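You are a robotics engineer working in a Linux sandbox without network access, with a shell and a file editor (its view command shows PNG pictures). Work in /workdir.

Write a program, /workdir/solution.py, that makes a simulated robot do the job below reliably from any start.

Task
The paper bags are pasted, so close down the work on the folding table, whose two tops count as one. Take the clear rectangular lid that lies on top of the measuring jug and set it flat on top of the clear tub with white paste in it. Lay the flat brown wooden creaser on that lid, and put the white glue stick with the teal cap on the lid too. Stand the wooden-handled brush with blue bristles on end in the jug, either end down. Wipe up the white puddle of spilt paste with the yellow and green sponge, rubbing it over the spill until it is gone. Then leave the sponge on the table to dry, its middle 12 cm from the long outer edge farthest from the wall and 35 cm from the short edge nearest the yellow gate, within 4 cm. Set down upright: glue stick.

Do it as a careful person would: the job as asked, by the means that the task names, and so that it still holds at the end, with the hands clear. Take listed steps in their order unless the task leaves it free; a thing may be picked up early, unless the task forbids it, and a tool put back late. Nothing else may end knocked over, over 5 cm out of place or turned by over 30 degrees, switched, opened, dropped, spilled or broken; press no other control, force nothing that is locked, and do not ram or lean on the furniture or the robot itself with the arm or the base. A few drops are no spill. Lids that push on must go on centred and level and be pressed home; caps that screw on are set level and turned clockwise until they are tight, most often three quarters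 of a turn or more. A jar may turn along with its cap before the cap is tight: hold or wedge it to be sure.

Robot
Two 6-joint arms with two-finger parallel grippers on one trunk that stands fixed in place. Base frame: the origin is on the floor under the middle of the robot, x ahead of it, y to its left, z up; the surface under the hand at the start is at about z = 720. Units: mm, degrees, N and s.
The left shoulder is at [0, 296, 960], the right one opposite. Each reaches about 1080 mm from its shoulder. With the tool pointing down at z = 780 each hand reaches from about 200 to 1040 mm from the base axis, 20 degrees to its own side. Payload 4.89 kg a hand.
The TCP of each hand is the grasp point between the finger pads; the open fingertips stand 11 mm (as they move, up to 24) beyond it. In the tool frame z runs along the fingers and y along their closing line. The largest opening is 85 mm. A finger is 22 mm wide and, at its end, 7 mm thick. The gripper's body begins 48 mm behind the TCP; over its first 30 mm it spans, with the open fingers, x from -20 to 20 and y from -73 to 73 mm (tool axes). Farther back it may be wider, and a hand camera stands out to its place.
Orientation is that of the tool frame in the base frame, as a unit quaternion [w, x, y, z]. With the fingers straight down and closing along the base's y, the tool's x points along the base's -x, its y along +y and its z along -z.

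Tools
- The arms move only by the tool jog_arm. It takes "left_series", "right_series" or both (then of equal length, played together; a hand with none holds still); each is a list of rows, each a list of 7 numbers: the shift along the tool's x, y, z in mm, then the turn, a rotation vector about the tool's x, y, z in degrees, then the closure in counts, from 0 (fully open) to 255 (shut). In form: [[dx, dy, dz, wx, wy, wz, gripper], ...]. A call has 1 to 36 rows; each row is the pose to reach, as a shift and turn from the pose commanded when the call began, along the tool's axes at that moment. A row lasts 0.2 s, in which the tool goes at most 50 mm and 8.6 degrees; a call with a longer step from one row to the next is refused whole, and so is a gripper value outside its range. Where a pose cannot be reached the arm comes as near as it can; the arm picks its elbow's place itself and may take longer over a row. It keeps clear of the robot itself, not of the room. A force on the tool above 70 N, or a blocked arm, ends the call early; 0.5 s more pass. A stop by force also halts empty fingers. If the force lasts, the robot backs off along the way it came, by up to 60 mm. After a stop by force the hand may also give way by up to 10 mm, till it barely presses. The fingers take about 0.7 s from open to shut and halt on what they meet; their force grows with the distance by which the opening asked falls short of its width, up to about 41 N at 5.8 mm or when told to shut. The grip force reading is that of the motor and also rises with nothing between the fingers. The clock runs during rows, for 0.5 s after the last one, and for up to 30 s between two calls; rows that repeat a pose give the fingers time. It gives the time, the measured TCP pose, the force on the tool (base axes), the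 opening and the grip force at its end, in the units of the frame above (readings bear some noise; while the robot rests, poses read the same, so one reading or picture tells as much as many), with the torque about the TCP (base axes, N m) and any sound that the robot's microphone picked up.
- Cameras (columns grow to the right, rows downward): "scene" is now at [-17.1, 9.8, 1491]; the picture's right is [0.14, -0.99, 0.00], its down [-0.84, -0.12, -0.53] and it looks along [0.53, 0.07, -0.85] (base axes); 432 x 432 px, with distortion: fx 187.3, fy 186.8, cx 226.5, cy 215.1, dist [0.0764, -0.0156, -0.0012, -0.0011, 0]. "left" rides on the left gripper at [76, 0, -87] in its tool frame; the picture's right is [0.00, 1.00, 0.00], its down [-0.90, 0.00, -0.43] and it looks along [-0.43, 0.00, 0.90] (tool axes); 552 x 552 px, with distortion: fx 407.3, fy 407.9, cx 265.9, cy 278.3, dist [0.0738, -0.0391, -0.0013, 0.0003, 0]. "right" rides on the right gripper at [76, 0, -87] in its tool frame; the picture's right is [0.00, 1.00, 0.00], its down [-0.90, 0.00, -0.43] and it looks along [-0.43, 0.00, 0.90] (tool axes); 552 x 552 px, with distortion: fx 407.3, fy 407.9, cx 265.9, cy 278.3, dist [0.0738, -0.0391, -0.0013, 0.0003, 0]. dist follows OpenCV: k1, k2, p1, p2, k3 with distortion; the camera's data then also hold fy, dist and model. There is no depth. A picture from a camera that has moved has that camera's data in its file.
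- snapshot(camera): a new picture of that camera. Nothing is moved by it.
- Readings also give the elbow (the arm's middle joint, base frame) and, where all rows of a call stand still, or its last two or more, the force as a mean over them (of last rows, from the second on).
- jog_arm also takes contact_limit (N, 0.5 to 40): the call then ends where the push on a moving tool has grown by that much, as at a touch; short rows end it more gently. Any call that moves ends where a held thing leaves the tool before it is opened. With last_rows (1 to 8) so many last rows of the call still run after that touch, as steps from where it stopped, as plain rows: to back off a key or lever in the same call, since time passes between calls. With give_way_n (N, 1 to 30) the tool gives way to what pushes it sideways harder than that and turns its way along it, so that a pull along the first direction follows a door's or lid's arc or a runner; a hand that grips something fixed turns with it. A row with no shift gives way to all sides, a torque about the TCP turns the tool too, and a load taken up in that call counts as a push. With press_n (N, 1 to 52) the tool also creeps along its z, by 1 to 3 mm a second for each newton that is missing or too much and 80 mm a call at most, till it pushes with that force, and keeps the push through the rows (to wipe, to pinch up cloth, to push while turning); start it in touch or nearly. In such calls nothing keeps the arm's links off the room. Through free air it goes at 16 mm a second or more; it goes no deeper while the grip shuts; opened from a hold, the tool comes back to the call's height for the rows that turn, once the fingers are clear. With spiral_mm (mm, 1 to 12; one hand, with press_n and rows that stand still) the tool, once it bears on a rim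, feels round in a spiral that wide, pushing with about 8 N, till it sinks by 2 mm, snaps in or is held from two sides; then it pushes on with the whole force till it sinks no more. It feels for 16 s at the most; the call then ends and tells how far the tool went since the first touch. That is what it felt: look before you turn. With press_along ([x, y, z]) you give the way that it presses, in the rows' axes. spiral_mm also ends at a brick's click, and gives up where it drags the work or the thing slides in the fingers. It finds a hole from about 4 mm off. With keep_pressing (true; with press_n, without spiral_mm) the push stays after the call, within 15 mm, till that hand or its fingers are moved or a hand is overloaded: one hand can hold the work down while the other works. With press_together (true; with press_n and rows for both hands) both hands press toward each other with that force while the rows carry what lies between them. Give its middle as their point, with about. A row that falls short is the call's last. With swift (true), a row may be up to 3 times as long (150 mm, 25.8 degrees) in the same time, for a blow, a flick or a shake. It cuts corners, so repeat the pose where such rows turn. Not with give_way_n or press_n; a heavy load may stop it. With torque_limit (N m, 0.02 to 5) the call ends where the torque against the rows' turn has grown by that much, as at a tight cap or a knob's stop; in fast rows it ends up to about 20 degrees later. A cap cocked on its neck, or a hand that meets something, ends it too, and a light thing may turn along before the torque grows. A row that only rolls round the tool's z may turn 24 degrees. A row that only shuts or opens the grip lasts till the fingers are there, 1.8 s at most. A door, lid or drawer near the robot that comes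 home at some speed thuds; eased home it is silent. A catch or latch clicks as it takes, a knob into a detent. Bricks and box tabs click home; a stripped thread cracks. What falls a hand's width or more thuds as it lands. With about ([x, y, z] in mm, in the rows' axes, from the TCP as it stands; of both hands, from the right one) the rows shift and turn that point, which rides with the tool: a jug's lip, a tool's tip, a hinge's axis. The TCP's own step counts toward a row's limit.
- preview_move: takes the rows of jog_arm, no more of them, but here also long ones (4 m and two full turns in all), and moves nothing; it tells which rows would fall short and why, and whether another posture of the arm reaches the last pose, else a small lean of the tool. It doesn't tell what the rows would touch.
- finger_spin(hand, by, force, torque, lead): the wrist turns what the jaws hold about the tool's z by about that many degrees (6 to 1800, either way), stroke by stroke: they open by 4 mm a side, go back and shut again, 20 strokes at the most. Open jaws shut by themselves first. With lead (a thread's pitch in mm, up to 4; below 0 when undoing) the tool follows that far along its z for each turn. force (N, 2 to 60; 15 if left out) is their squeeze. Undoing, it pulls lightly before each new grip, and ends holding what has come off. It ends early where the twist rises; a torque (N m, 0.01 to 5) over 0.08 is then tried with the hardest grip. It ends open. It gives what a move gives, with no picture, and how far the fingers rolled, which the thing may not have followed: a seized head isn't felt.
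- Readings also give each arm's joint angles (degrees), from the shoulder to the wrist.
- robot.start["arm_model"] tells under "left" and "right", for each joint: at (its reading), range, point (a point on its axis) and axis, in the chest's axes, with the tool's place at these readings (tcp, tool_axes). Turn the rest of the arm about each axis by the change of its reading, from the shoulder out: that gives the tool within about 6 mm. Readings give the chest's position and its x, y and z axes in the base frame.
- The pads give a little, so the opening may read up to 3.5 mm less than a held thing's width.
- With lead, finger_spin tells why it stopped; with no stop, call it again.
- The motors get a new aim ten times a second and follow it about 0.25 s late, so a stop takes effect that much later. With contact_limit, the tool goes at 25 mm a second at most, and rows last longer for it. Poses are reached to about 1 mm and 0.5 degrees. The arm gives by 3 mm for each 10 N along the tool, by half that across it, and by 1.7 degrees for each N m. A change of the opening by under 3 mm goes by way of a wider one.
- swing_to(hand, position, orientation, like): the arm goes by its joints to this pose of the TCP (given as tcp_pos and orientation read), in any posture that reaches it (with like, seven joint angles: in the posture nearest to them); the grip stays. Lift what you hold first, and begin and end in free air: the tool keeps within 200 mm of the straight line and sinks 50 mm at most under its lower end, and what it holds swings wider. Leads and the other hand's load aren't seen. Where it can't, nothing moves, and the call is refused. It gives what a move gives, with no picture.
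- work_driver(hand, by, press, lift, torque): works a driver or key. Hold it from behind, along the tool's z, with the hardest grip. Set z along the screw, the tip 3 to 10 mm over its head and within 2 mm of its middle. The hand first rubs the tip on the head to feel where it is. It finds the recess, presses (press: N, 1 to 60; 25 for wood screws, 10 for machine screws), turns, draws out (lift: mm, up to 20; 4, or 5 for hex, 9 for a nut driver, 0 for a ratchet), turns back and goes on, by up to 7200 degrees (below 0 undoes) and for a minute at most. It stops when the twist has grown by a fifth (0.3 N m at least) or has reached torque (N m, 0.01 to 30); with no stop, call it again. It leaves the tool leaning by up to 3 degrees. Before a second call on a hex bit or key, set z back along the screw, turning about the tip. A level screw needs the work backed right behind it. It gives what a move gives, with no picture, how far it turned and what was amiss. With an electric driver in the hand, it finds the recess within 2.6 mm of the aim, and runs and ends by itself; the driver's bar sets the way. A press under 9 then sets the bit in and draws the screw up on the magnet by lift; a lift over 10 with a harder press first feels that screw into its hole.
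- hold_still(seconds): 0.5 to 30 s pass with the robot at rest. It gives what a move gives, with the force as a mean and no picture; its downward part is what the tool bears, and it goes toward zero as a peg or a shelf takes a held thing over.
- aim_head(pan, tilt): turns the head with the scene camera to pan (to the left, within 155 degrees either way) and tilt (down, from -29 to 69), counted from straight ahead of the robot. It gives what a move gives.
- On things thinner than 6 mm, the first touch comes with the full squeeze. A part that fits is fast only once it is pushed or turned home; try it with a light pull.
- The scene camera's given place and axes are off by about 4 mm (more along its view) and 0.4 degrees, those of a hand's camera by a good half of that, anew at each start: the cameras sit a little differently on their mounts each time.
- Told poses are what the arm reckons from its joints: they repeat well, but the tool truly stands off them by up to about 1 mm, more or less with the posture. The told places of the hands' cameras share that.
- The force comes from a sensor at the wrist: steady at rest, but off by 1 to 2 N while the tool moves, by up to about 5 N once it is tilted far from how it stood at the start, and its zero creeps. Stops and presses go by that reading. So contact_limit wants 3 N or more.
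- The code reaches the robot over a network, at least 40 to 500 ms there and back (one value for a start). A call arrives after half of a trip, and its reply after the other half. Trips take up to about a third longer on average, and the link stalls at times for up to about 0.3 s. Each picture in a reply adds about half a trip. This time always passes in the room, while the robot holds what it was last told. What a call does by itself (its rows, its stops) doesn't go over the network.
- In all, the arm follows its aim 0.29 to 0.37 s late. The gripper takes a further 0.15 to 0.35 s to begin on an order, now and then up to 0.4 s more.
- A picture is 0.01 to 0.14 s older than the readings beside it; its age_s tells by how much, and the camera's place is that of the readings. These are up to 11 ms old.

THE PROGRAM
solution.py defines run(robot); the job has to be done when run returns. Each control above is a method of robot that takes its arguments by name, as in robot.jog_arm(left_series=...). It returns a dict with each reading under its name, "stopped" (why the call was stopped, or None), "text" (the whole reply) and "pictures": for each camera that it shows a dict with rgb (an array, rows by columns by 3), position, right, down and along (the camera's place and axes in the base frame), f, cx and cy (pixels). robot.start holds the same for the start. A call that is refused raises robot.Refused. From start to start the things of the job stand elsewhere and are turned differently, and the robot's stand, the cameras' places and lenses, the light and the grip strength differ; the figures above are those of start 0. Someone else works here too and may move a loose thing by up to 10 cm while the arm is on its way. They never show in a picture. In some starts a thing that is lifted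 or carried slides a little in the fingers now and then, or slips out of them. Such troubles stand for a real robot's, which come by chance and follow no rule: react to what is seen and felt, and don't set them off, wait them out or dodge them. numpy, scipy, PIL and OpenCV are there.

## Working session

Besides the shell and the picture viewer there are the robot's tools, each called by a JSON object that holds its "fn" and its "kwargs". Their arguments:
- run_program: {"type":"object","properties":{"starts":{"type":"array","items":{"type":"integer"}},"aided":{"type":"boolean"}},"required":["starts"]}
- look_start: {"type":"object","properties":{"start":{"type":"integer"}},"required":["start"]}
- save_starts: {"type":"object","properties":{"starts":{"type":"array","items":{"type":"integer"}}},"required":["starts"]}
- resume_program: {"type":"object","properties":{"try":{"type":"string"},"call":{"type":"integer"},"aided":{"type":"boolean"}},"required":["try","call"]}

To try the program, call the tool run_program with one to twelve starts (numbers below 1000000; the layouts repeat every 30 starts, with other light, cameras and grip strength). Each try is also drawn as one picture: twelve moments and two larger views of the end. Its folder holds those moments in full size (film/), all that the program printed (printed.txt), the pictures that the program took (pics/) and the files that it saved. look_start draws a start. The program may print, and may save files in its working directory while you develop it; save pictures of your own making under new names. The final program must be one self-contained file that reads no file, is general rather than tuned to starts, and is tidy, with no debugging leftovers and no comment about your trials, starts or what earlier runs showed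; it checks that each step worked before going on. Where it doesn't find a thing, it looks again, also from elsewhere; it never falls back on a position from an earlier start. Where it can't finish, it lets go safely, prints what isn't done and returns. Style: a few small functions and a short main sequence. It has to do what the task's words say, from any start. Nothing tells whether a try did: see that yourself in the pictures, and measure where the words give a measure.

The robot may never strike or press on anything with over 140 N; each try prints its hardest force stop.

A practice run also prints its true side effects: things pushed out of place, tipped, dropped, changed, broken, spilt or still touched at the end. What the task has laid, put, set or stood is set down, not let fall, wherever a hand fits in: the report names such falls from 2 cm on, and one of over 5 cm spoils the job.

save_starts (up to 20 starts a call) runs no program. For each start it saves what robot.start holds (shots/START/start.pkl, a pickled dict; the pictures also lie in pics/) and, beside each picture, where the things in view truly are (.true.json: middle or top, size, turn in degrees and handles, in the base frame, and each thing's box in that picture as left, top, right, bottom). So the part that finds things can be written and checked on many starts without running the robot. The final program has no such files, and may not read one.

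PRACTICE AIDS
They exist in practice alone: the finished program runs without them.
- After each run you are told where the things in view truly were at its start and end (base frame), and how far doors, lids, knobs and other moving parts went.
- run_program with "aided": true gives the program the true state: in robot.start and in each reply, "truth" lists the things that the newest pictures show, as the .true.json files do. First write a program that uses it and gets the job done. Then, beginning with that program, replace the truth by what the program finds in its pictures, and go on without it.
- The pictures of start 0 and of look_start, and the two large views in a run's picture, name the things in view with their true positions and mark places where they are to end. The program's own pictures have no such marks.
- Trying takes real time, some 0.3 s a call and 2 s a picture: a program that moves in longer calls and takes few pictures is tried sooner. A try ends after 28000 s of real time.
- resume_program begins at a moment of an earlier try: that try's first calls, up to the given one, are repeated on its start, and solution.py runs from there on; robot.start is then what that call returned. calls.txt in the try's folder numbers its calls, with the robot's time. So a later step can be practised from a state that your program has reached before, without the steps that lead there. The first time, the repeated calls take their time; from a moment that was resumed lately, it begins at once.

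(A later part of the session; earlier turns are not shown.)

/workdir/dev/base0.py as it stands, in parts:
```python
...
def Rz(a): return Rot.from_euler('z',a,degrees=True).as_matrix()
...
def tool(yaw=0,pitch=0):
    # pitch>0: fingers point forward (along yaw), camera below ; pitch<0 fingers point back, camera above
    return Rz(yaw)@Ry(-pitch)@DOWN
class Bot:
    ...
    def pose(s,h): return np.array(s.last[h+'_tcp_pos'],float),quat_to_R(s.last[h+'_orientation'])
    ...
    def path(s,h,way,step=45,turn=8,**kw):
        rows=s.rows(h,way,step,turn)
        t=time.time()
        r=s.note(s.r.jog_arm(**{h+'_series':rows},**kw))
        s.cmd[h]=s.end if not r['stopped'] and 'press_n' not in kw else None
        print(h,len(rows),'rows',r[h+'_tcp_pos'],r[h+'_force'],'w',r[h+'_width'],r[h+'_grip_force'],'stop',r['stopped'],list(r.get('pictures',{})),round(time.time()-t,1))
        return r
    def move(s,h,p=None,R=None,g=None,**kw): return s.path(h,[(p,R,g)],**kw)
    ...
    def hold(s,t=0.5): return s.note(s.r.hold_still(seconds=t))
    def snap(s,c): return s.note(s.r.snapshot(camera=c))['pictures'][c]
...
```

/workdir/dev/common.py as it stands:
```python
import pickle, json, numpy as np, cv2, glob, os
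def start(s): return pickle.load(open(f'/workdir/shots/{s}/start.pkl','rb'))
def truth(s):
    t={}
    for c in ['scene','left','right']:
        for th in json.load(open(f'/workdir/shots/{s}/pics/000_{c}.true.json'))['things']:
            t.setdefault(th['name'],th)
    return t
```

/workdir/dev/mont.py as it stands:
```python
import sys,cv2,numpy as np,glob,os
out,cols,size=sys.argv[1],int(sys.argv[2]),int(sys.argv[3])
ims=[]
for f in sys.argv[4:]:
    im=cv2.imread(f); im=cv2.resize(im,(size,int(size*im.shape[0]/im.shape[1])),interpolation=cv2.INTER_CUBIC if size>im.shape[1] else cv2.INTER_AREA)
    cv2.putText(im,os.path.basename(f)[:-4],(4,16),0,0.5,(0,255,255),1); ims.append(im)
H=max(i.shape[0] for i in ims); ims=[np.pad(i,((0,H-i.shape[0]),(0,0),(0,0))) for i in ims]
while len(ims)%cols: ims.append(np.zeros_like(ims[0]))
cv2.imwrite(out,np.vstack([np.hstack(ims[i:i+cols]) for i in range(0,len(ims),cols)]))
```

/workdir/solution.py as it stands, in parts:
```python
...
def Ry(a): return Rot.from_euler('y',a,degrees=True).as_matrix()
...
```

{"fn": "run_program", "kwargs": {"starts": [0], "aided": true}}

```text
start 0: the program ran to its end; ended at 65 s after 38 calls; force stops 0; side effects: sponge was laid on the spill, not wiped over it; picture: runs/006_start0/film.png
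truly, at the start (base frame, mm): tub lid middle [593.0, -364.0, 868.0], turned 67.0 degrees; paste tub middle [646.0, 68.0, 747.0], turned -173.0 degrees; wooden creaser middle [626.0, 226.0, 724.0], turned 30.0 degrees; glue stick middle [854.0, 260.0, 768.0], turned 28.0 degrees; paste brush middle [557.0, -116.0, 726.0], turned -148.0 degrees; measuring jug middle [599.0, -351.0, 792.0], turned 67.0 degrees; sponge middle [385.0, -2.0, 736.0]; folding table top [761.0, 150.0, 720.0], turned -90.0 degrees
truly, at the end (base frame, mm): tub lid middle [560.0, -356.0, 868.0], turned 58.0 degrees; paste tub middle [646.0, 68.0, 747.0], turned -173.0 degrees; wooden creaser middle [626.0, 226.0, 724.0], turned 30.0 degrees; glue stick middle [854.0, 260.0, 768.0], turned 28.0 degrees; paste brush middle [558.0, -211.0, 726.0], turned -152.0 degrees; measuring jug middle [599.0, -351.0, 792.0], turned 67.0 degrees; sponge middle [385.0, -2.0, 736.0]; folding table top [761.0, 150.0, 720.0], turned -90.0 degrees; clear plastic wrapper middle [937.0, -292.0, 720.0]
.7] [-0.1, 0.3, 0.2] w 42.7 0.1 stop None [] 1.2
right 1 rows [440.5, -199.8, 769.8] [-0.4, 0.1, -0.2] w 85.2 0.1 stop None [] 2.4
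right 3 rows [440.6, -199.8, 769.8] [-0.2, 0.0, 0.0] w 85.2 0.0 stop None [] 2.3
right 25 rows [440.8, -199.7, 731.0] [0.0, -0.7, 1.5] w 85.2 0.2 stop stopped in row 22 (right hand): the force on the tool changed by as much as was asked; the commanded pose now lies on the row's line, as far along as the tool got [] 8.6
time: 36.5
left_tcp_pos: [468.1, 75.6, 1176.2]
left_orientation: [0.0, 0.0, 1.0, 0.0]
left_force: [-0.1, -0.2, 0.6]
left_wrist_torque: [0.05, -0.01, 0.0]
left_width: 85.2
left_grip_force: 0.1
left_joint angles: [25.6, 3.6, 0.0, 81.4, 85.0, 90.0, 25.6]
left_elbow: [81.0, 402.0, 1384.0]
right_tcp_pos:
table 0 [440.8, -199.7, 731.1] [0.3, 0.1, 1.0] 85.2
right 1 rows [439.4, -201.1, 769.3] [0.3, 0.0, -0.2] w 85.2 0.1 stop None [] 2.1
right 4 rows [439.5, -200.7, 949.6] [0.1, 0.7, 0.0] w 0.0 31.4 stop None [] 2.7
right 9 rows [592.6, -365.1, 947.8] [-0.5, 0.4, 0.1] w 0.0 31.6 stop None [] 4.9
right 1 rows [592.4, -364.8, 902.6] [0.1, 0.5, 1.0] w 0.0 31.3 stop None [] 2.9
right 25 rows [592.4, -364.7, 891.8] [-0.1, 0.0, 1.4] w 0.0 30.8 stop stopped in row 14 (right hand): the force on the tool changed by as much as was asked; the commanded pose now lies on the row's line, as far along as the tool got [] 6.6
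lid [592.5, -364.8, 891.8] [-0.2, -0.1, 1.0]
{'name': 'tub lid', 'centre': [593.0, -364.0, 868.0], 'size': [183.0, 133.0, 7.0], 'yaw': 67.0, 'tilt': 0, 'foot_top_z': [865.0, 872.0]}
right 1 rows [593.0, -363.8, 928.3] [0.0, 0.1, 0.3] w 16.8 0.1 stop None [] 2.8
right 2 rows [532.3, -339.1, 907.1] [0.1, -0.3, -0.2] w 16.8 0.0 stop None [] 2.0
right 4 rows [532.2, -338.7, 893.8] [0.0, 0.5, 0.1] w 16.8 0.0 stop None [] 3.0
{'name': 'tub lid', 'centre': [593.0, -364.0, 868.0], 'size': [183.0, 133.0, 7.0], 'yaw': 67.0, 'tilt': 0, 'foot_top_z': [865.0, 872.0]}
right 4 rows [532.3, -338.7, 893.9] [0.4, 0.0, 0.2] w 0.0 32.8 stop None [] 5.9
{'name': 'tub lid', 'centre': [560.0, -356.0, 868.0], 'size': [183.0, 133.0, 7.0], 'yaw': 58.0, 'tilt': 0, 'foot_top_z': [865.0, 872.0]}
right 5 rows [531.9, -338.8, 916.6] [0.3, 0.0, -0.3] w 0.0 33.1 stop None [] 3.9
{'name': 'tub lid', 'centre': [560.0, -356.0, 868.0], 'size': [183.0, 133.0, 7.0], 'yaw': 58.0, 'tilt': 0, 'foot_top_z': [865.0, 872.0]}
{'name': 'tub lid', 'centre': [560.0, -356.0, 868.0], 'size': [183.0, 133.0, 7.0], 'yaw': 58.0, 'tilt': 0, 'foot_top_z': [865.0, 872.0]}
```

```bash
cd /workdir; grep -E "^table" runs/006_start0/printed.txt; cat runs/006_start0/calls.txt | tail -22; f=(runs/006_start0/pics/*.png); python3 dev/mont.py dev/a.png 3 650 ${f[@]:3:5}
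```

```text
table 255 [439.8, -199.5, 743.7] [-0.3, 0.0, 0.7] 0.0
table 200 [440.5, -200.3, 744.0] [0.2, 0.0, 1.2] 18.0
table 128 [439.4, -199.4, 742.0] [0.4, 0.0, 0.8] 42.7
table 0 [440.8, -199.7, 731.1] [0.3, 0.1, 1.0] 85.2
17 31.4 s jog_arm
18 36.5 s jog_arm
19 37.7 s hold_still
20 38.7 s jog_arm
21 40.5 s jog_arm
22 43.1 s jog_arm
23 44.2 s jog_arm
24 47.7 s jog_arm
25 48.9 s hold_still
26 49.0 s snapshot
27 50.8 s jog_arm
28 52.1 s jog_arm
29 53.8 s jog_arm
30 55.0 s hold_still
31 55.1 s snapshot
32 57.3 s jog_arm
33 57.4 s snapshot
34 59.4 s jog_arm
35 60.6 s hold_still
36 60.7 s snapshot
37 64.5 s hold_still
38 64.7 s snapshot
```

View /workdir/dev/a.png

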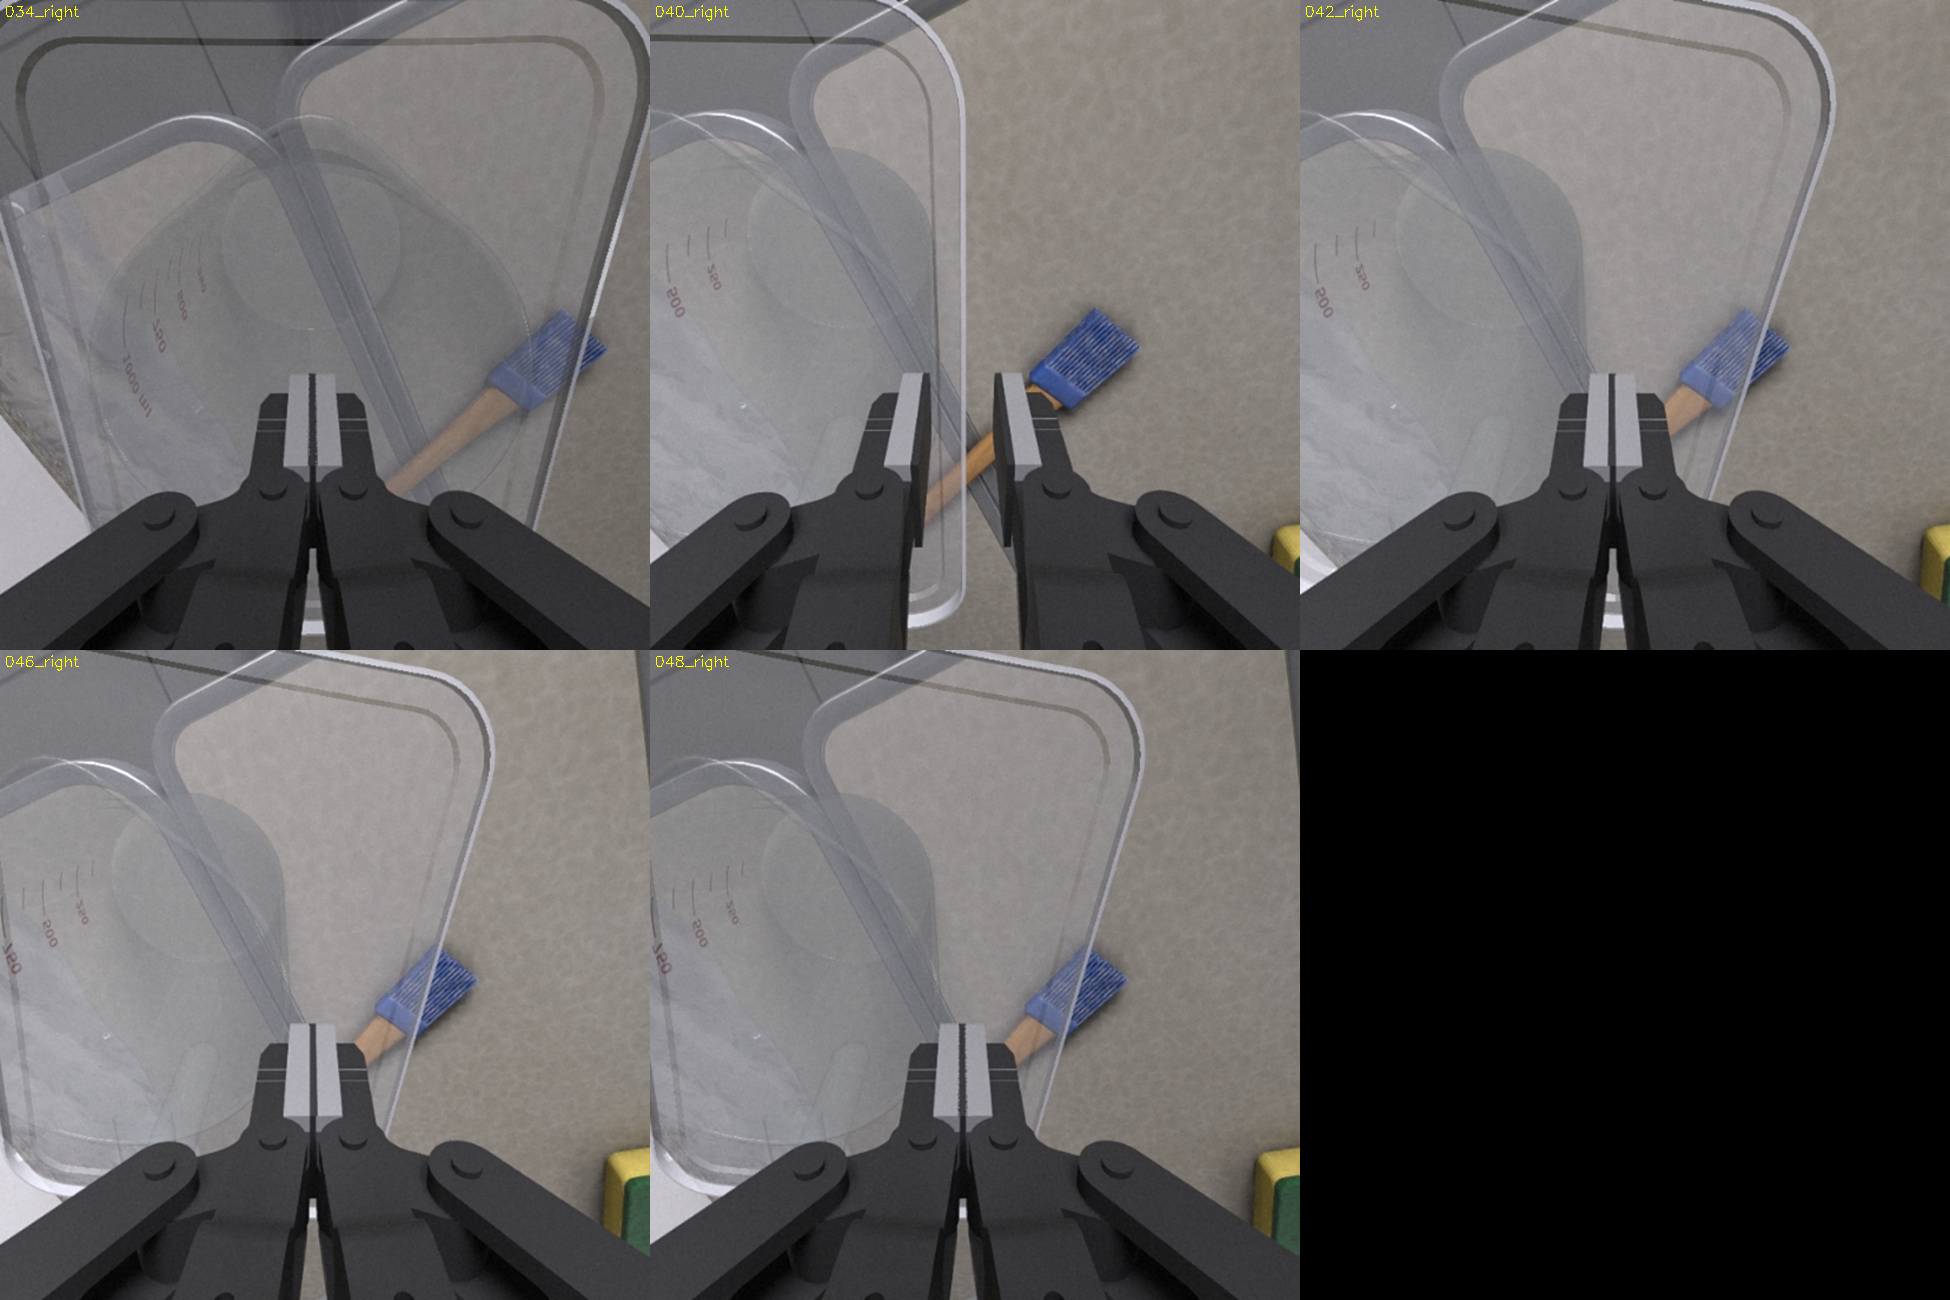

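```bash
cd /workdir; cat dev/base0.py - > solution.py <<'E'
def run(robot):
    b=Bot(robot); T=b.truth; h='right'; b.grip[h]=205
    z=891.8
    for dz,g in ((0.2,248),(0.2,252),(0.2,255),(-0.5,255)):
        b.snap(h)
        lid=np.array(T['tub lid']['centre']); yaw=T['tub lid']['yaw']
        if lid[2]<860: break
        n=Rz(yaw)@[0,1,0]
        p=lid+n*65
        b.move(h,[p[0],p[1],z+15],tool(yaw),215); b.move(h,[p[0],p[1],z+dz],step=4); b.hold()
        b.path(h,[(None,None,g)]*4); b.snap(h); print('closed',dz,g,T['tub lid'])
        b.move(h,[p[0],p[1],z+15],step=5); b.hold(2); b.snap(h); print('lifted',T['tub lid'])
        b.move(h,[p[0],p[1],z+dz+1],step=5); b.path(h,[(None,None,215)]*3); b.move(h,[p[0],p[1],z+25])
E
```

```text
(no output)
```

{"fn": "resume_program", "kwargs": {"try": "006_start0", "call": 27, "aided": true}}

```text
start 0: the program ran to its end; ended at 113 s after 48 calls; force stops 0; side effects: sponge was laid on the spill, not wiped over it; picture: runs/007_start0/film.png
truly, at the start (base frame, mm): tub lid middle [593.0, -364.0, 868.0], turned 67.0 degrees; paste tub middle [646.0, 68.0, 747.0], turned -173.0 degrees; wooden creaser middle [626.0, 226.0, 724.0], turned 30.0 degrees; glue stick middle [854.0, 260.0, 768.0], turned 28.0 degrees; paste brush middle [557.0, -116.0, 726.0], turned -148.0 degrees; measuring jug middle [599.0, -351.0, 792.0], turned 67.0 degrees; sponge middle [385.0, -2.0, 736.0]; folding table top [761.0, 150.0, 720.0], turned -90.0 degrees
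truly, at the end (base frame, mm): tub lid middle [596.0, -366.0, 868.0], turned 67.0 degrees; paste tub middle [646.0, 68.0, 747.0], turned -173.0 degrees; wooden creaser middle [626.0, 226.0, 724.0], turned 30.0 degrees; glue stick middle [854.0, 260.0, 768.0], turned 28.0 degrees; paste brush middle [558.0, -211.0, 726.0], turned -152.0 degrees; measuring jug middle [599.0, -351.0, 792.0], turned 67.0 degrees; sponge middle [385.0, -2.0, 736.0]; folding table top [761.0, 150.0, 720.0], turned -90.0 degrees; clear plastic wrapper middle [937.0, -292.0, 720.0]
ows [533.8, -339.2, 892.2] [-0.2, 0.2, 1.4] w 12.7 0.0 stop None [] 3.5
right 4 rows [533.8, -339.2, 892.2] [0.2, -0.2, 0.8] w 2.4 34.8 stop None [] 4.2
closed 0.2 252 {'name': 'tub lid', 'centre': [595.0, -365.0, 868.0], 'size': [183.0, 133.0, 7.0], 'yaw': 67.0, 'tilt': 0, 'foot_top_z': [865.0, 872.0]}
right 3 rows [533.8, -339.0, 906.7] [0.0, -0.1, 0.4] w 2.4 34.7 stop None [] 4.7
lifted {'name': 'tub lid', 'centre': [595.0, -365.0, 883.0], 'size': [183.0, 133.0, 7.0], 'yaw': 67.0, 'tilt': 0, 'foot_top_z': [879.0, 886.0]}
right 3 rows [534.0, -339.2, 892.8] [-0.4, 0.3, 0.2] w 2.4 35.4 stop None [] 3.8
right 3 rows [534.0, -339.2, 892.8] [0.2, 0.0, 0.6] w 12.7 0.1 stop None [] 4.2
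right 1 rows [533.8, -339.3, 916.2] [0.1, 0.2, 0.0] w 12.7 0.0 stop None [] 1.8
right 1 rows [535.0, -339.7, 906.7] [0.4, 0.1, 0.6] w 12.7 0.1 stop None [] 1.3
right 4 rows [535.3, -339.9, 892.0] [-0.6, -0.3, 3.0] w 12.7 0.0 stop None [] 2.0
right 4 rows [535.3, -339.9, 892.0] [-0.3, -0.2, 0.7] w 2.4 35.0 stop None [] 4.9
closed 0.2 255 {'name': 'tub lid', 'centre': [596.0, -365.0, 868.0], 'size': [183.0, 133.0, 7.0], 'yaw': 67.0, 'tilt': 0, 'foot_top_z': [865.0, 872.0]}
right 3 rows [535.0, -339.8, 906.4] [0.3, -0.1, 0.6] w 2.4 35.3 stop None [] 3.0
lifted {'name': 'tub lid', 'centre': [596.0, -365.0, 883.0], 'size': [183.0, 133.0, 7.0], 'yaw': 67.0, 'tilt': 0, 'foot_top_z': [879.0, 886.0]}
right 3 rows [535.3, -339.8, 892.4] [0.1, 0.2, 0.9] w 2.4 35.2 stop None [] 2.7
right 3 rows [535.2, -339.8, 892.4] [-0.2, -0.1, 0.8] w 12.7 0.1 stop None [] 2.9
right 1 rows [535.4, -339.8, 916.7] [0.1, 0.1, 0.2] w 12.7 0.0 stop None [] 1.6
right 1 rows [536.1, -339.6, 906.6] [0.1, -0.1, 0.6] w 12.7 0.1 stop None [] 2.7
right 4 rows [535.9, -339.8, 891.9] [-0.2, 0.1, 3.5] w 12.7 0.1 stop None [] 4.4
right 4 rows [535.9, -339.7, 891.8] [-0.4, -0.4, 3.3] w 2.4 34.7 stop None [] 6.4
closed -0.5 255 {'name': 'tub lid', 'centre': [596.0, -365.0, 869.0], 'size': [183.0, 133.0, 7.0], 'yaw': 67.0, 'tilt': 0, 'foot_top_z': [865.0, 872.0]}
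right 4 rows [535.5, -339.5, 906.3] [-0.4, 0.1, 0.4] w 2.4 34.9 stop None [] 5.7
lifted {'name': 'tub lid', 'centre': [596.0, -365.0, 883.0], 'size': [183.0, 133.0, 7.0], 'yaw': 67.0, 'tilt': 0, 'foot_top_z': [879.0, 887.0]}
right 3 rows [535.7, -339.5, 892.2] [-0.1, -0.4, 0.8] w 2.4 34.9 stop None [] 3.3
right 3 rows [535.7, -339.5, 892.2] [-0.1, -0.5, 0.7] w 12.7 0.1 stop None [] 6.7
right 1 rows [535.9, -339.7, 916.8] [0.2, 0.2, 0.5] w 12.7 0.1 stop None [] 2.5
```

```bash
cd /workdir; grep -E "closed|lifted" runs/007_start0/printed.txt; head -8 runs/007_start0/printed.txt
```

```text
closed 0.2 248 {'name': 'tub lid', 'centre': [594.0, -364.0, 869.0], 'size': [183.0, 133.0, 7.0], 'yaw': 67.0, 'tilt': 0, 'foot_top_z': [865.0, 872.0]}
lifted {'name': 'tub lid', 'centre': [594.0, -364.0, 883.0], 'size': [183.0, 133.0, 7.0], 'yaw': 67.0, 'tilt': 0, 'foot_top_z': [879.0, 886.0]}
closed 0.2 252 {'name': 'tub lid', 'centre': [595.0, -365.0, 868.0], 'size': [183.0, 133.0, 7.0], 'yaw': 67.0, 'tilt': 0, 'foot_top_z': [865.0, 872.0]}
lifted {'name': 'tub lid', 'centre': [595.0, -365.0, 883.0], 'size': [183.0, 133.0, 7.0], 'yaw': 67.0, 'tilt': 0, 'foot_top_z': [879.0, 886.0]}
closed 0.2 255 {'name': 'tub lid', 'centre': [596.0, -365.0, 868.0], 'size': [183.0, 133.0, 7.0], 'yaw': 67.0, 'tilt': 0, 'foot_top_z': [865.0, 872.0]}
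lifted {'name': 'tub lid', 'centre': [596.0, -365.0, 883.0], 'size': [183.0, 133.0, 7.0], 'yaw': 67.0, 'tilt': 0, 'foot_top_z': [879.0, 886.0]}
closed -0.5 255 {'name': 'tub lid', 'centre': [596.0, -365.0, 869.0], 'size': [183.0, 133.0, 7.0], 'yaw': 67.0, 'tilt': 0, 'foot_top_z': [865.0, 872.0]}
lifted {'name': 'tub lid', 'centre': [596.0, -365.0, 883.0], 'size': [183.0, 133.0, 7.0], 'yaw': 67.0, 'tilt': 0, 'foot_top_z': [879.0, 887.0]}
right 2 rows [532.9, -339.3, 906.8] [0.1, -0.3, 0.4] w 13.2 0.0 stop None [] 3.1
right 4 rows [533.4, -339.3, 891.9] [0.0, -0.2, 1.1] w 12.7 0.1 stop None [] 2.9
right 4 rows [533.4, -339.3, 891.9] [0.4, 0.5, 3.1] w 2.4 34.8 stop None [] 4.5
closed 0.2 248 {'name': 'tub lid', 'centre': [594.0, -364.0, 869.0], 'size': [183.0, 133.0, 7.0], 'yaw': 67.0, 'tilt': 0, 'foot_top_z': [865.0, 872.0]}
right 3 rows [533.0, -339.5, 906.6] [0.7, 0.1, 0.4] w 2.4 34.9 stop None [] 4.0
lifted {'name': 'tub lid', 'centre': [594.0, -364.0, 883.0], 'size': [183.0, 133.0, 7.0], 'yaw': 67.0, 'tilt': 0, 'foot_top_z': [879.0, 886.0]}
right 3 rows [533.3, -339.3, 892.4] [0.1, 0.3, 1.0] w 2.4 34.6 stop None [] 2.4
right 3 rows [533.3, -339.3, 892.5] [0.2, -0.1, 0.7] w 12.7 0.0 stop None [] 2.2
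```

```bash
cd /workdir/dev; cat >> common.py <<'E'
def load(png):
    d=json.load(open(png[:-4]+'.json'))
    for k in ('position','right','down','along','dist'): d[k]=np.array(d[k],float)
    d['rgb']=cv2.imread(png)[:,:,::-1].copy(); return d
def project(pic,P):
    d=np.asarray(P,float)-pic['position']; z=np.maximum(d@pic['along'],1e-3)
    x=d@pic['right']/z; y=d@pic['down']/z; r2=np.minimum(x*x+y*y,2.5)
    k1,k2,p1,p2,k3=pic['dist']; g=1+r2*(k1+r2*(k2+r2*k3))
    return np.stack([pic['f']*(x*g+2*p1*x*y+p2*(r2+2*x*x))+pic['cx'],pic['fy']*(y*g+p1*(r2+2*y*y)+2*p2*x*y)+pic['cy']],-1)
def ortho(pic,z,x0,x1,y0,y1,res=1.):
    X,Y=np.meshgrid(np.arange(x1,x0,-res),np.arange(y1,y0,-res),indexing='ij')
    uv=project(pic,np.stack([X,Y,np.full_like(X,z)],-1)).astype(np.float32)
    return cv2.remap(pic['rgb'],uv[...,0],uv[...,1],cv2.INTER_LINEAR)
E
python3 -c "
from common import *
R='/workdir/runs/005_start0/pics/'
a=ortho(load(R+'027_left.png'),725,566,686,166,286,0.2)
b=ortho(load(R+'047_left.png'),720,566,686,166,286,0.2)
c=ortho(load(R+'037_left.png'),726,437,677,-236,4,0.4)
d=ortho(load(R+'019_left.png'),773.5,526,766,-52,188,0.4)
e=ortho(load(R+'003_right.png'),872,473,713,-484,-244,0.4)
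f=ortho(load(R+'042_left.png'),752,325,445,-62,58,0.2)
cv2.imwrite('a.png',np.vstack([np.hstack([a,b,c]),np.hstack([d,e,f])])[:,:,::-1])
hsv=cv2.cvtColor(a,cv2.COLOR_RGB2HSV); m=(hsv[...,1]>75)&(hsv[...,2]>45)
m=cv2.morphologyEx(m.astype(np.uint8),cv2.MORPH_OPEN,np.ones((7,7)))
cs,_=cv2.findContours(m,0,1); c=max(cs,key=cv2.contourArea); M=cv2.moments(c); print('area',M['m00']*.04,'centroid',686-M['m01']/M['m00']*.2,286-M['m10']/M['m00']*.2)
P=np.stack([686-c[:,0,1]*.2,286-c[:,0,0]*.2],1)-[626,226]
t=np.radians(30); Q=P@np.array([[np.cos(t),-np.sin(t)],[np.sin(t),np.cos(t)]])
print(np.round(cv2.approxPolyDP(Q.astype(np.float32)[:,None],0.7,True)[:,0],1).tolist())
for a in range(0,180,6):
    n=np.array([np.cos(np.radians(a)),np.sin(np.radians(a))]); tt=np.array([-n[1],n[0]]); s=Q@n
    hi=Q[s>s.max()-0.7]@tt; lo=Q[s<s.min()+0.7]@tt
    print(a,round(np.ptp(s),1),np.round([hi.min(),hi.max(),lo.min(),lo.max()]))
"
```

```text
area 3641.12 centroid 624.8449257371358 230.78266101272868
[[31.799999237060547, 21.600000381469727], [26.600000381469727, 35.0], [15.5, 42.099998474121094], [2.4000000953674316, 41.79999923706055], [-16.799999237060547, 30.0], [-38.400001525878906, 12.699999809265137], [-19.799999237060547, -12.300000190734863], [-16.299999237060547, -22.700000762939453], [-12.300000190734863, -26.600000381469727], [-8.800000190734863, -31.600000381469727], [-9.0, -33.20000076293945], [-0.699999988079071, -43.70000076293945], [11.100000381469727, -32.70000076293945], [24.799999237060547, -12.199999809265137], [31.200000762939453, 4.400000095367432]]
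0 70.3 [ 4. 23. 12. 14.]
6 70.8 [12. 21. 15. 17.]
12 70.6 [12. 19. 19. 21.]
18 69.6 [ 9. 23. 22. 24.]
24 68.5 [ 7. 22. 24. 28.]
30 67.5 [12. 18. 19. 31.]
36 69.0 [ 10.  15. -35.  -8.]
42 73.5 [  7.  11. -32. -24.]
48 77.2 [  2.   8. -29. -25.]
54 80.0 [ -2.  10. -25. -22.]
60 82.4 [ -6.   9. -21. -19.]
66 85.0 [ -2.   5. -17. -15.]
72 86.6 [ -5.   1. -13. -11.]
78 87.3 [-9. -3. -9. -7.]
84 87.0 [-12.  -4.  -5.  -3.]
90 86.0 [-16.  -2.  -0.   2.]
96 84.7 [-17.  -5.   4.   6.]
102 82.9 [-15.  -9.   8.  11.]
108 80.4 [-17. -12.  13.  15.]
114 77.0 [-20. -14.  16.  19.]
120 72.7 [-24.  -8.  19.  23.]
126 69.1 [-13.  11.  19.  27.]
132 67.7 [12. 20. 13. 30.]
138 67.5 [12. 16. 13. 26.]
144 66.9 [ 9. 12. -2. 24.]
150 67.2 [ 6.  8. -6. 12.]
156 67.9 [  2.   4. -11.   7.]
162 68.7 [ -2.   0. -16.  -0.]
168 69.8 [ -6.  -4. -14.  -7.]
174 70.1 [-10.  -8. -20.  -6.]
```

View /workdir/dev/a.png

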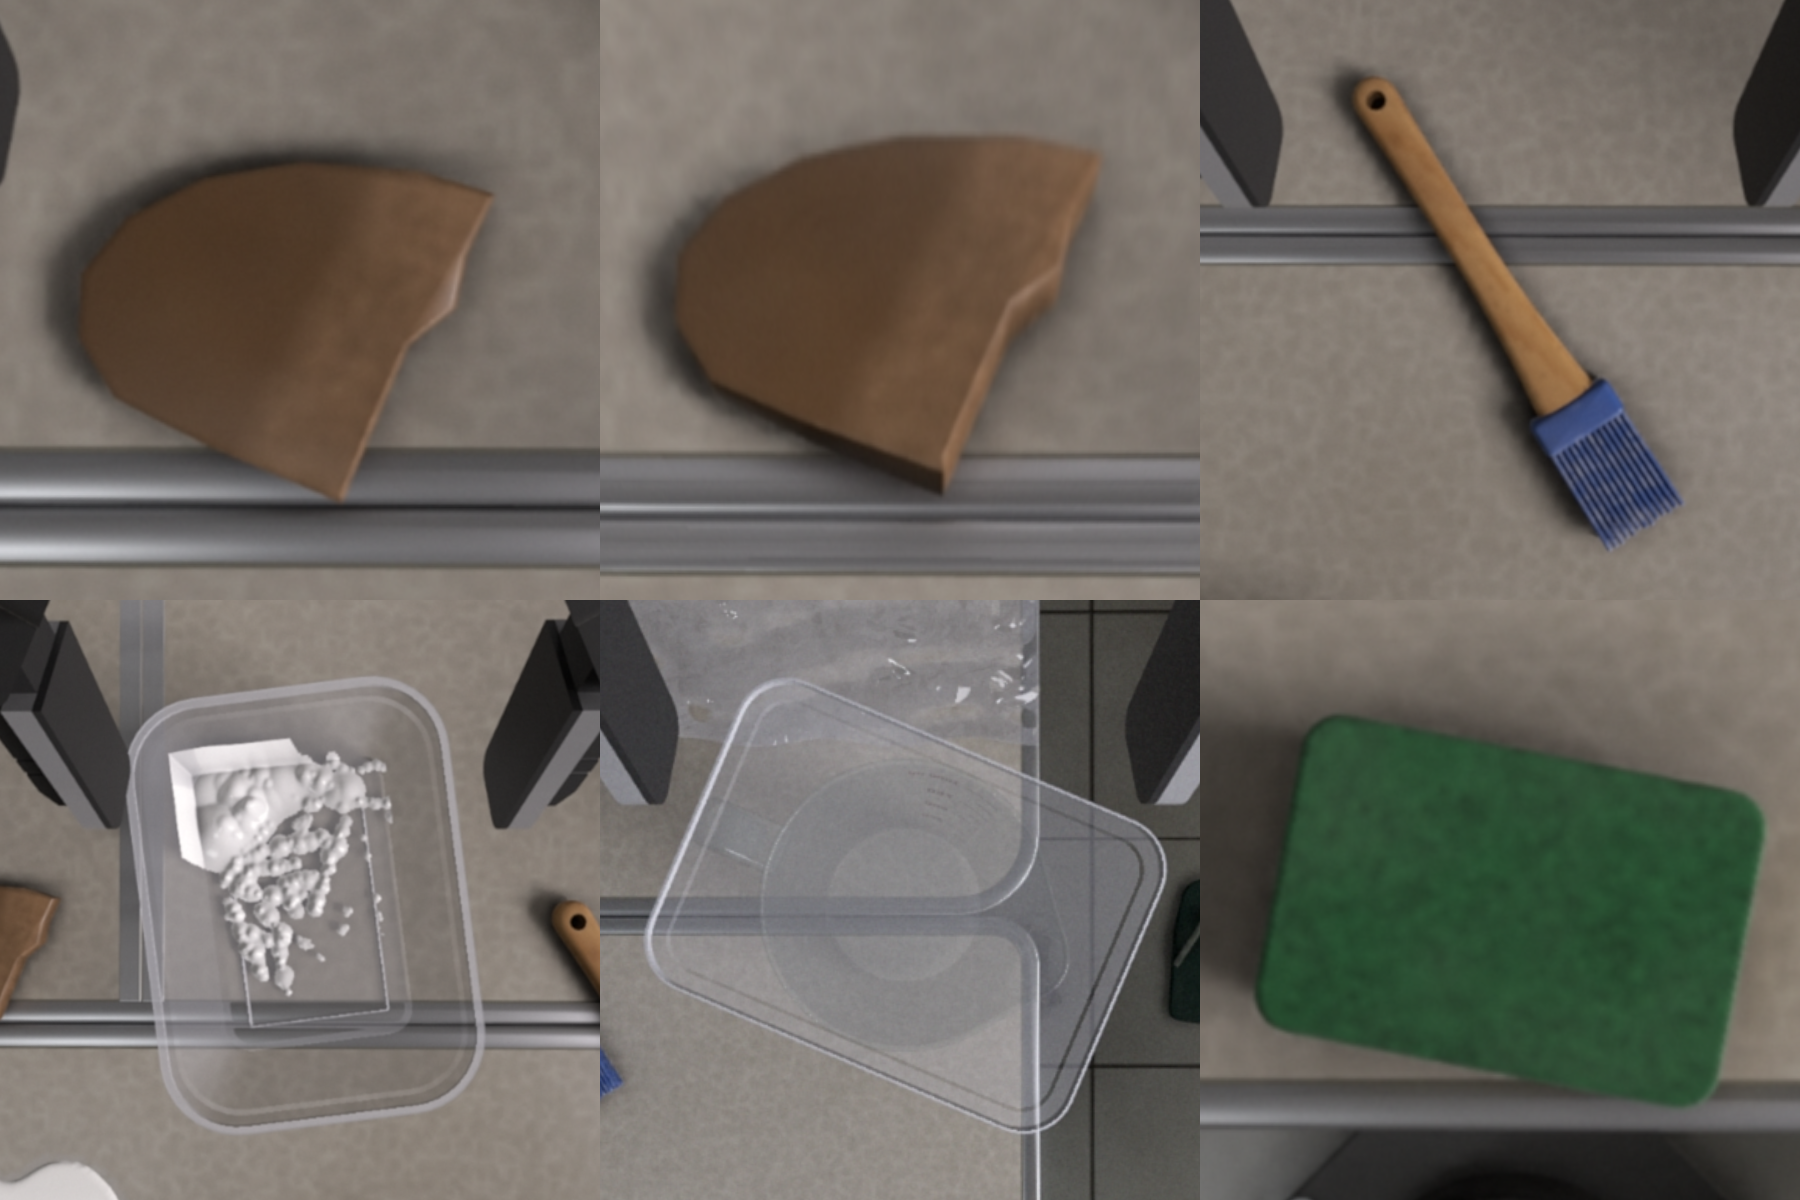

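```bash
cd /workdir
cat > dev/motion0.py <<'E'
import numpy as np, cv2, json, time
from scipy.spatial.transform import Rotation

TABLE = 720.0
CAMERA = np.array([76.0, 0.0, -87.0])

def heading(yaw):
    return np.array([np.cos(np.radians(yaw)), np.sin(np.radians(yaw)), 0.0])

def wrap(angle, period=360.0):
    return (angle + period / 2) % period - period / 2

def bearing(v):
    return float(np.degrees(np.arctan2(v[1], v[0])))

def axes(yaw, pitch):
    return Rotation.from_euler("ZY", [yaw, -pitch], degrees=True).as_matrix() * [-1, 1, -1]

def tip(width):
    return np.sqrt(57.15 ** 2 - (width / 2 - 6.4) ** 2) - 33.1

def raised(pose, dz):
    return np.array(pose, float) + [0, 0, dz, 0, 0]

class Arm:
    def __init__(self, robot, side, readings):
        self.robot, self.side, self.readings = robot, side, readings
        self.sign = 1 if side == "left" else -1
        self.base = np.array([60.0, 420.0 * self.sign, 960.0])
        self.counts, self.yaw = 0, 0.0
    def read(self, name):
        return self.readings[f"{self.side}_{name}"]
    def frame(self):
        return Rotation.from_quat(np.roll(self.read("orientation"), -1)).as_matrix()
    def pose(self):
        R = self.frame()
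        yaw = self.yaw + wrap(bearing(R[:, 1]) - 90 - self.yaw)
        pitch = np.degrees(np.arctan2(R[:, 2] @ heading(yaw), -R[2, 2]))
        return np.array([*self.read("tcp_pos"), yaw, pitch])
    def azimuth(self, point):
        d = np.asarray(point[:2]) - self.base[:2]
        return bearing(d) + self.sign * np.degrees(np.arcsin(min(1, 134 / np.hypot(*d))))
    def slack(self, pose):
        z = axes(*pose[3:])[:, 2]
        wrist = pose[:3] - 242 * z
        az = self.azimuth(wrist)
        link = np.cross(z, heading(az + 90))
        end = wrist - 100 * link / np.linalg.norm(link) - self.base
        return min(817 - np.hypot(end @ heading(az), end[2]), 2 * (165 - abs(pose[3] - az)))
    def jog(self, rows, **options):
        reply = self.robot.jog_arm(**{f"{self.side}_series": rows}, **options)
        self.readings.update(reply)
        print(f"  [{reply['time']:.0f}] {self.side} {len(rows)} rows ->", np.round(self.pose(), 1).tolist(), self.read('force'), 'w', self.read('width'), self.read('grip_force'), reply['stopped'] or '', reply.get('sound',''))
        return reply["stopped"]
    def move(self, *poses, step=45.0, turn=8.0, **options):
        path = [self.pose()]
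        for pose in poses:
            d = np.asarray(pose, float) - path[-1]
            n = int(np.ceil(max(np.linalg.norm(d[:3]) / step, np.hypot(*d[3:]) / turn, 1)))
            path += list(path[-1] + np.outer(np.arange(1, n + 1) / n, d))
        path = path[1:] + path[-1:]
        while path:
            here, R = self.pose(), self.frame()
            part = [p for p in path[:36]]
            while np.hypot(*(part[-1][3:] - here[3:])) > 170: part.pop()
            rows = [[*R.T @ (p[:3] - here[:3]), *Rotation.from_matrix(R.T @ axes(*p[3:])).as_rotvec(degrees=True), self.counts] for p in part]
            self.yaw = (here[3] + part[-1][3]) / 2
            stopped = self.jog([[float(v) for v in row] for row in rows], **options)
            self.yaw = self.pose()[3]
            if stopped: return stopped
            path = path[len(part):]
    def open(self, width):
        self.counts = int(round(255 * (1 - width / 85)))
        self.jog([[0, 0, 0, 0, 0, 0, self.counts]] * 2)
        return self.read("width")
    def snap(self, tag=''):
        r = self.robot.snapshot(camera=self.side)
        self.readings.update(r)
        if 'truth' in r:
            for t in r['truth']: TRUTH[t['name']] = t
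        pic = r['pictures'][self.side]
        LOG.append({'tag': tag, 'side': self.side, 'pose': self.pose(), 'width': self.read('width'), 'truth': dict(TRUTH), 'seen': [t['name'] for t in r.get('truth', [])], 'pic': pic})
        return pic
    def viewpoint(self, target, distance, yaw=None):
        for lean in (0, 10, 20, 30, 40, 50):
            for y in ([yaw] if yaw is not None else []) + [self.azimuth(target)]:
                eye = np.asarray(target[:3]) + distance * (np.cos(np.radians(lean)) * np.array([0, 0, 1]) - np.sin(np.radians(lean)) * heading(y))
                pose = np.array([*eye - axes(y, lean - 13) @ CAMERA, y, lean - 13])
                if self.slack(pose) > 15: return pose
        return pose
    def travel(self, pose, height=960, **options):
        here = self.pose()
        way = [raised(p, max(0, height - p[2])) for p in (here, np.asarray(pose, float))]
        return self.move(*way, pose, **options)

TRUTH, LOG = {}, []
def save_log():
    import pickle
    pickle.dump(LOG, open('log.pkl', 'wb'))
E
cat dev/motion0.py - > solution.py <<'E'
def run(robot):
    rd = dict(robot.start)
    for t in robot.start['truth']: TRUTH[t['name']] = t
    L, R = Arm(robot, 'left', rd), Arm(robot, 'right', rd)
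    L.move([480, 400, 1180, 0, -10]); L.snap('survey')
    R.move([480, -330, 1180, 0, -10]); R.snap('survey')
    L.move([700, 300, 1150, 0, 0]); L.snap('survey')
    L.move([480, 80, 1180, 0, -10]); L.snap('survey')
    L.move([450, 450, 1100, 0, 0])
    R.move([650, -80, 1150, 0, 0]); R.snap('survey')
    for name, z in (('tub lid', 872), ('paste tub', 773.5)):
        t = TRUTH[name]; c = [*t['centre'][:2], z]
        yaw = R.azimuth(c) + wrap(t['yaw'] - R.azimuth(c), 180)
        R.travel(R.viewpoint(c, 300, yaw)); R.snap(name)
    save_log()
E
```

```text
(no output)
```

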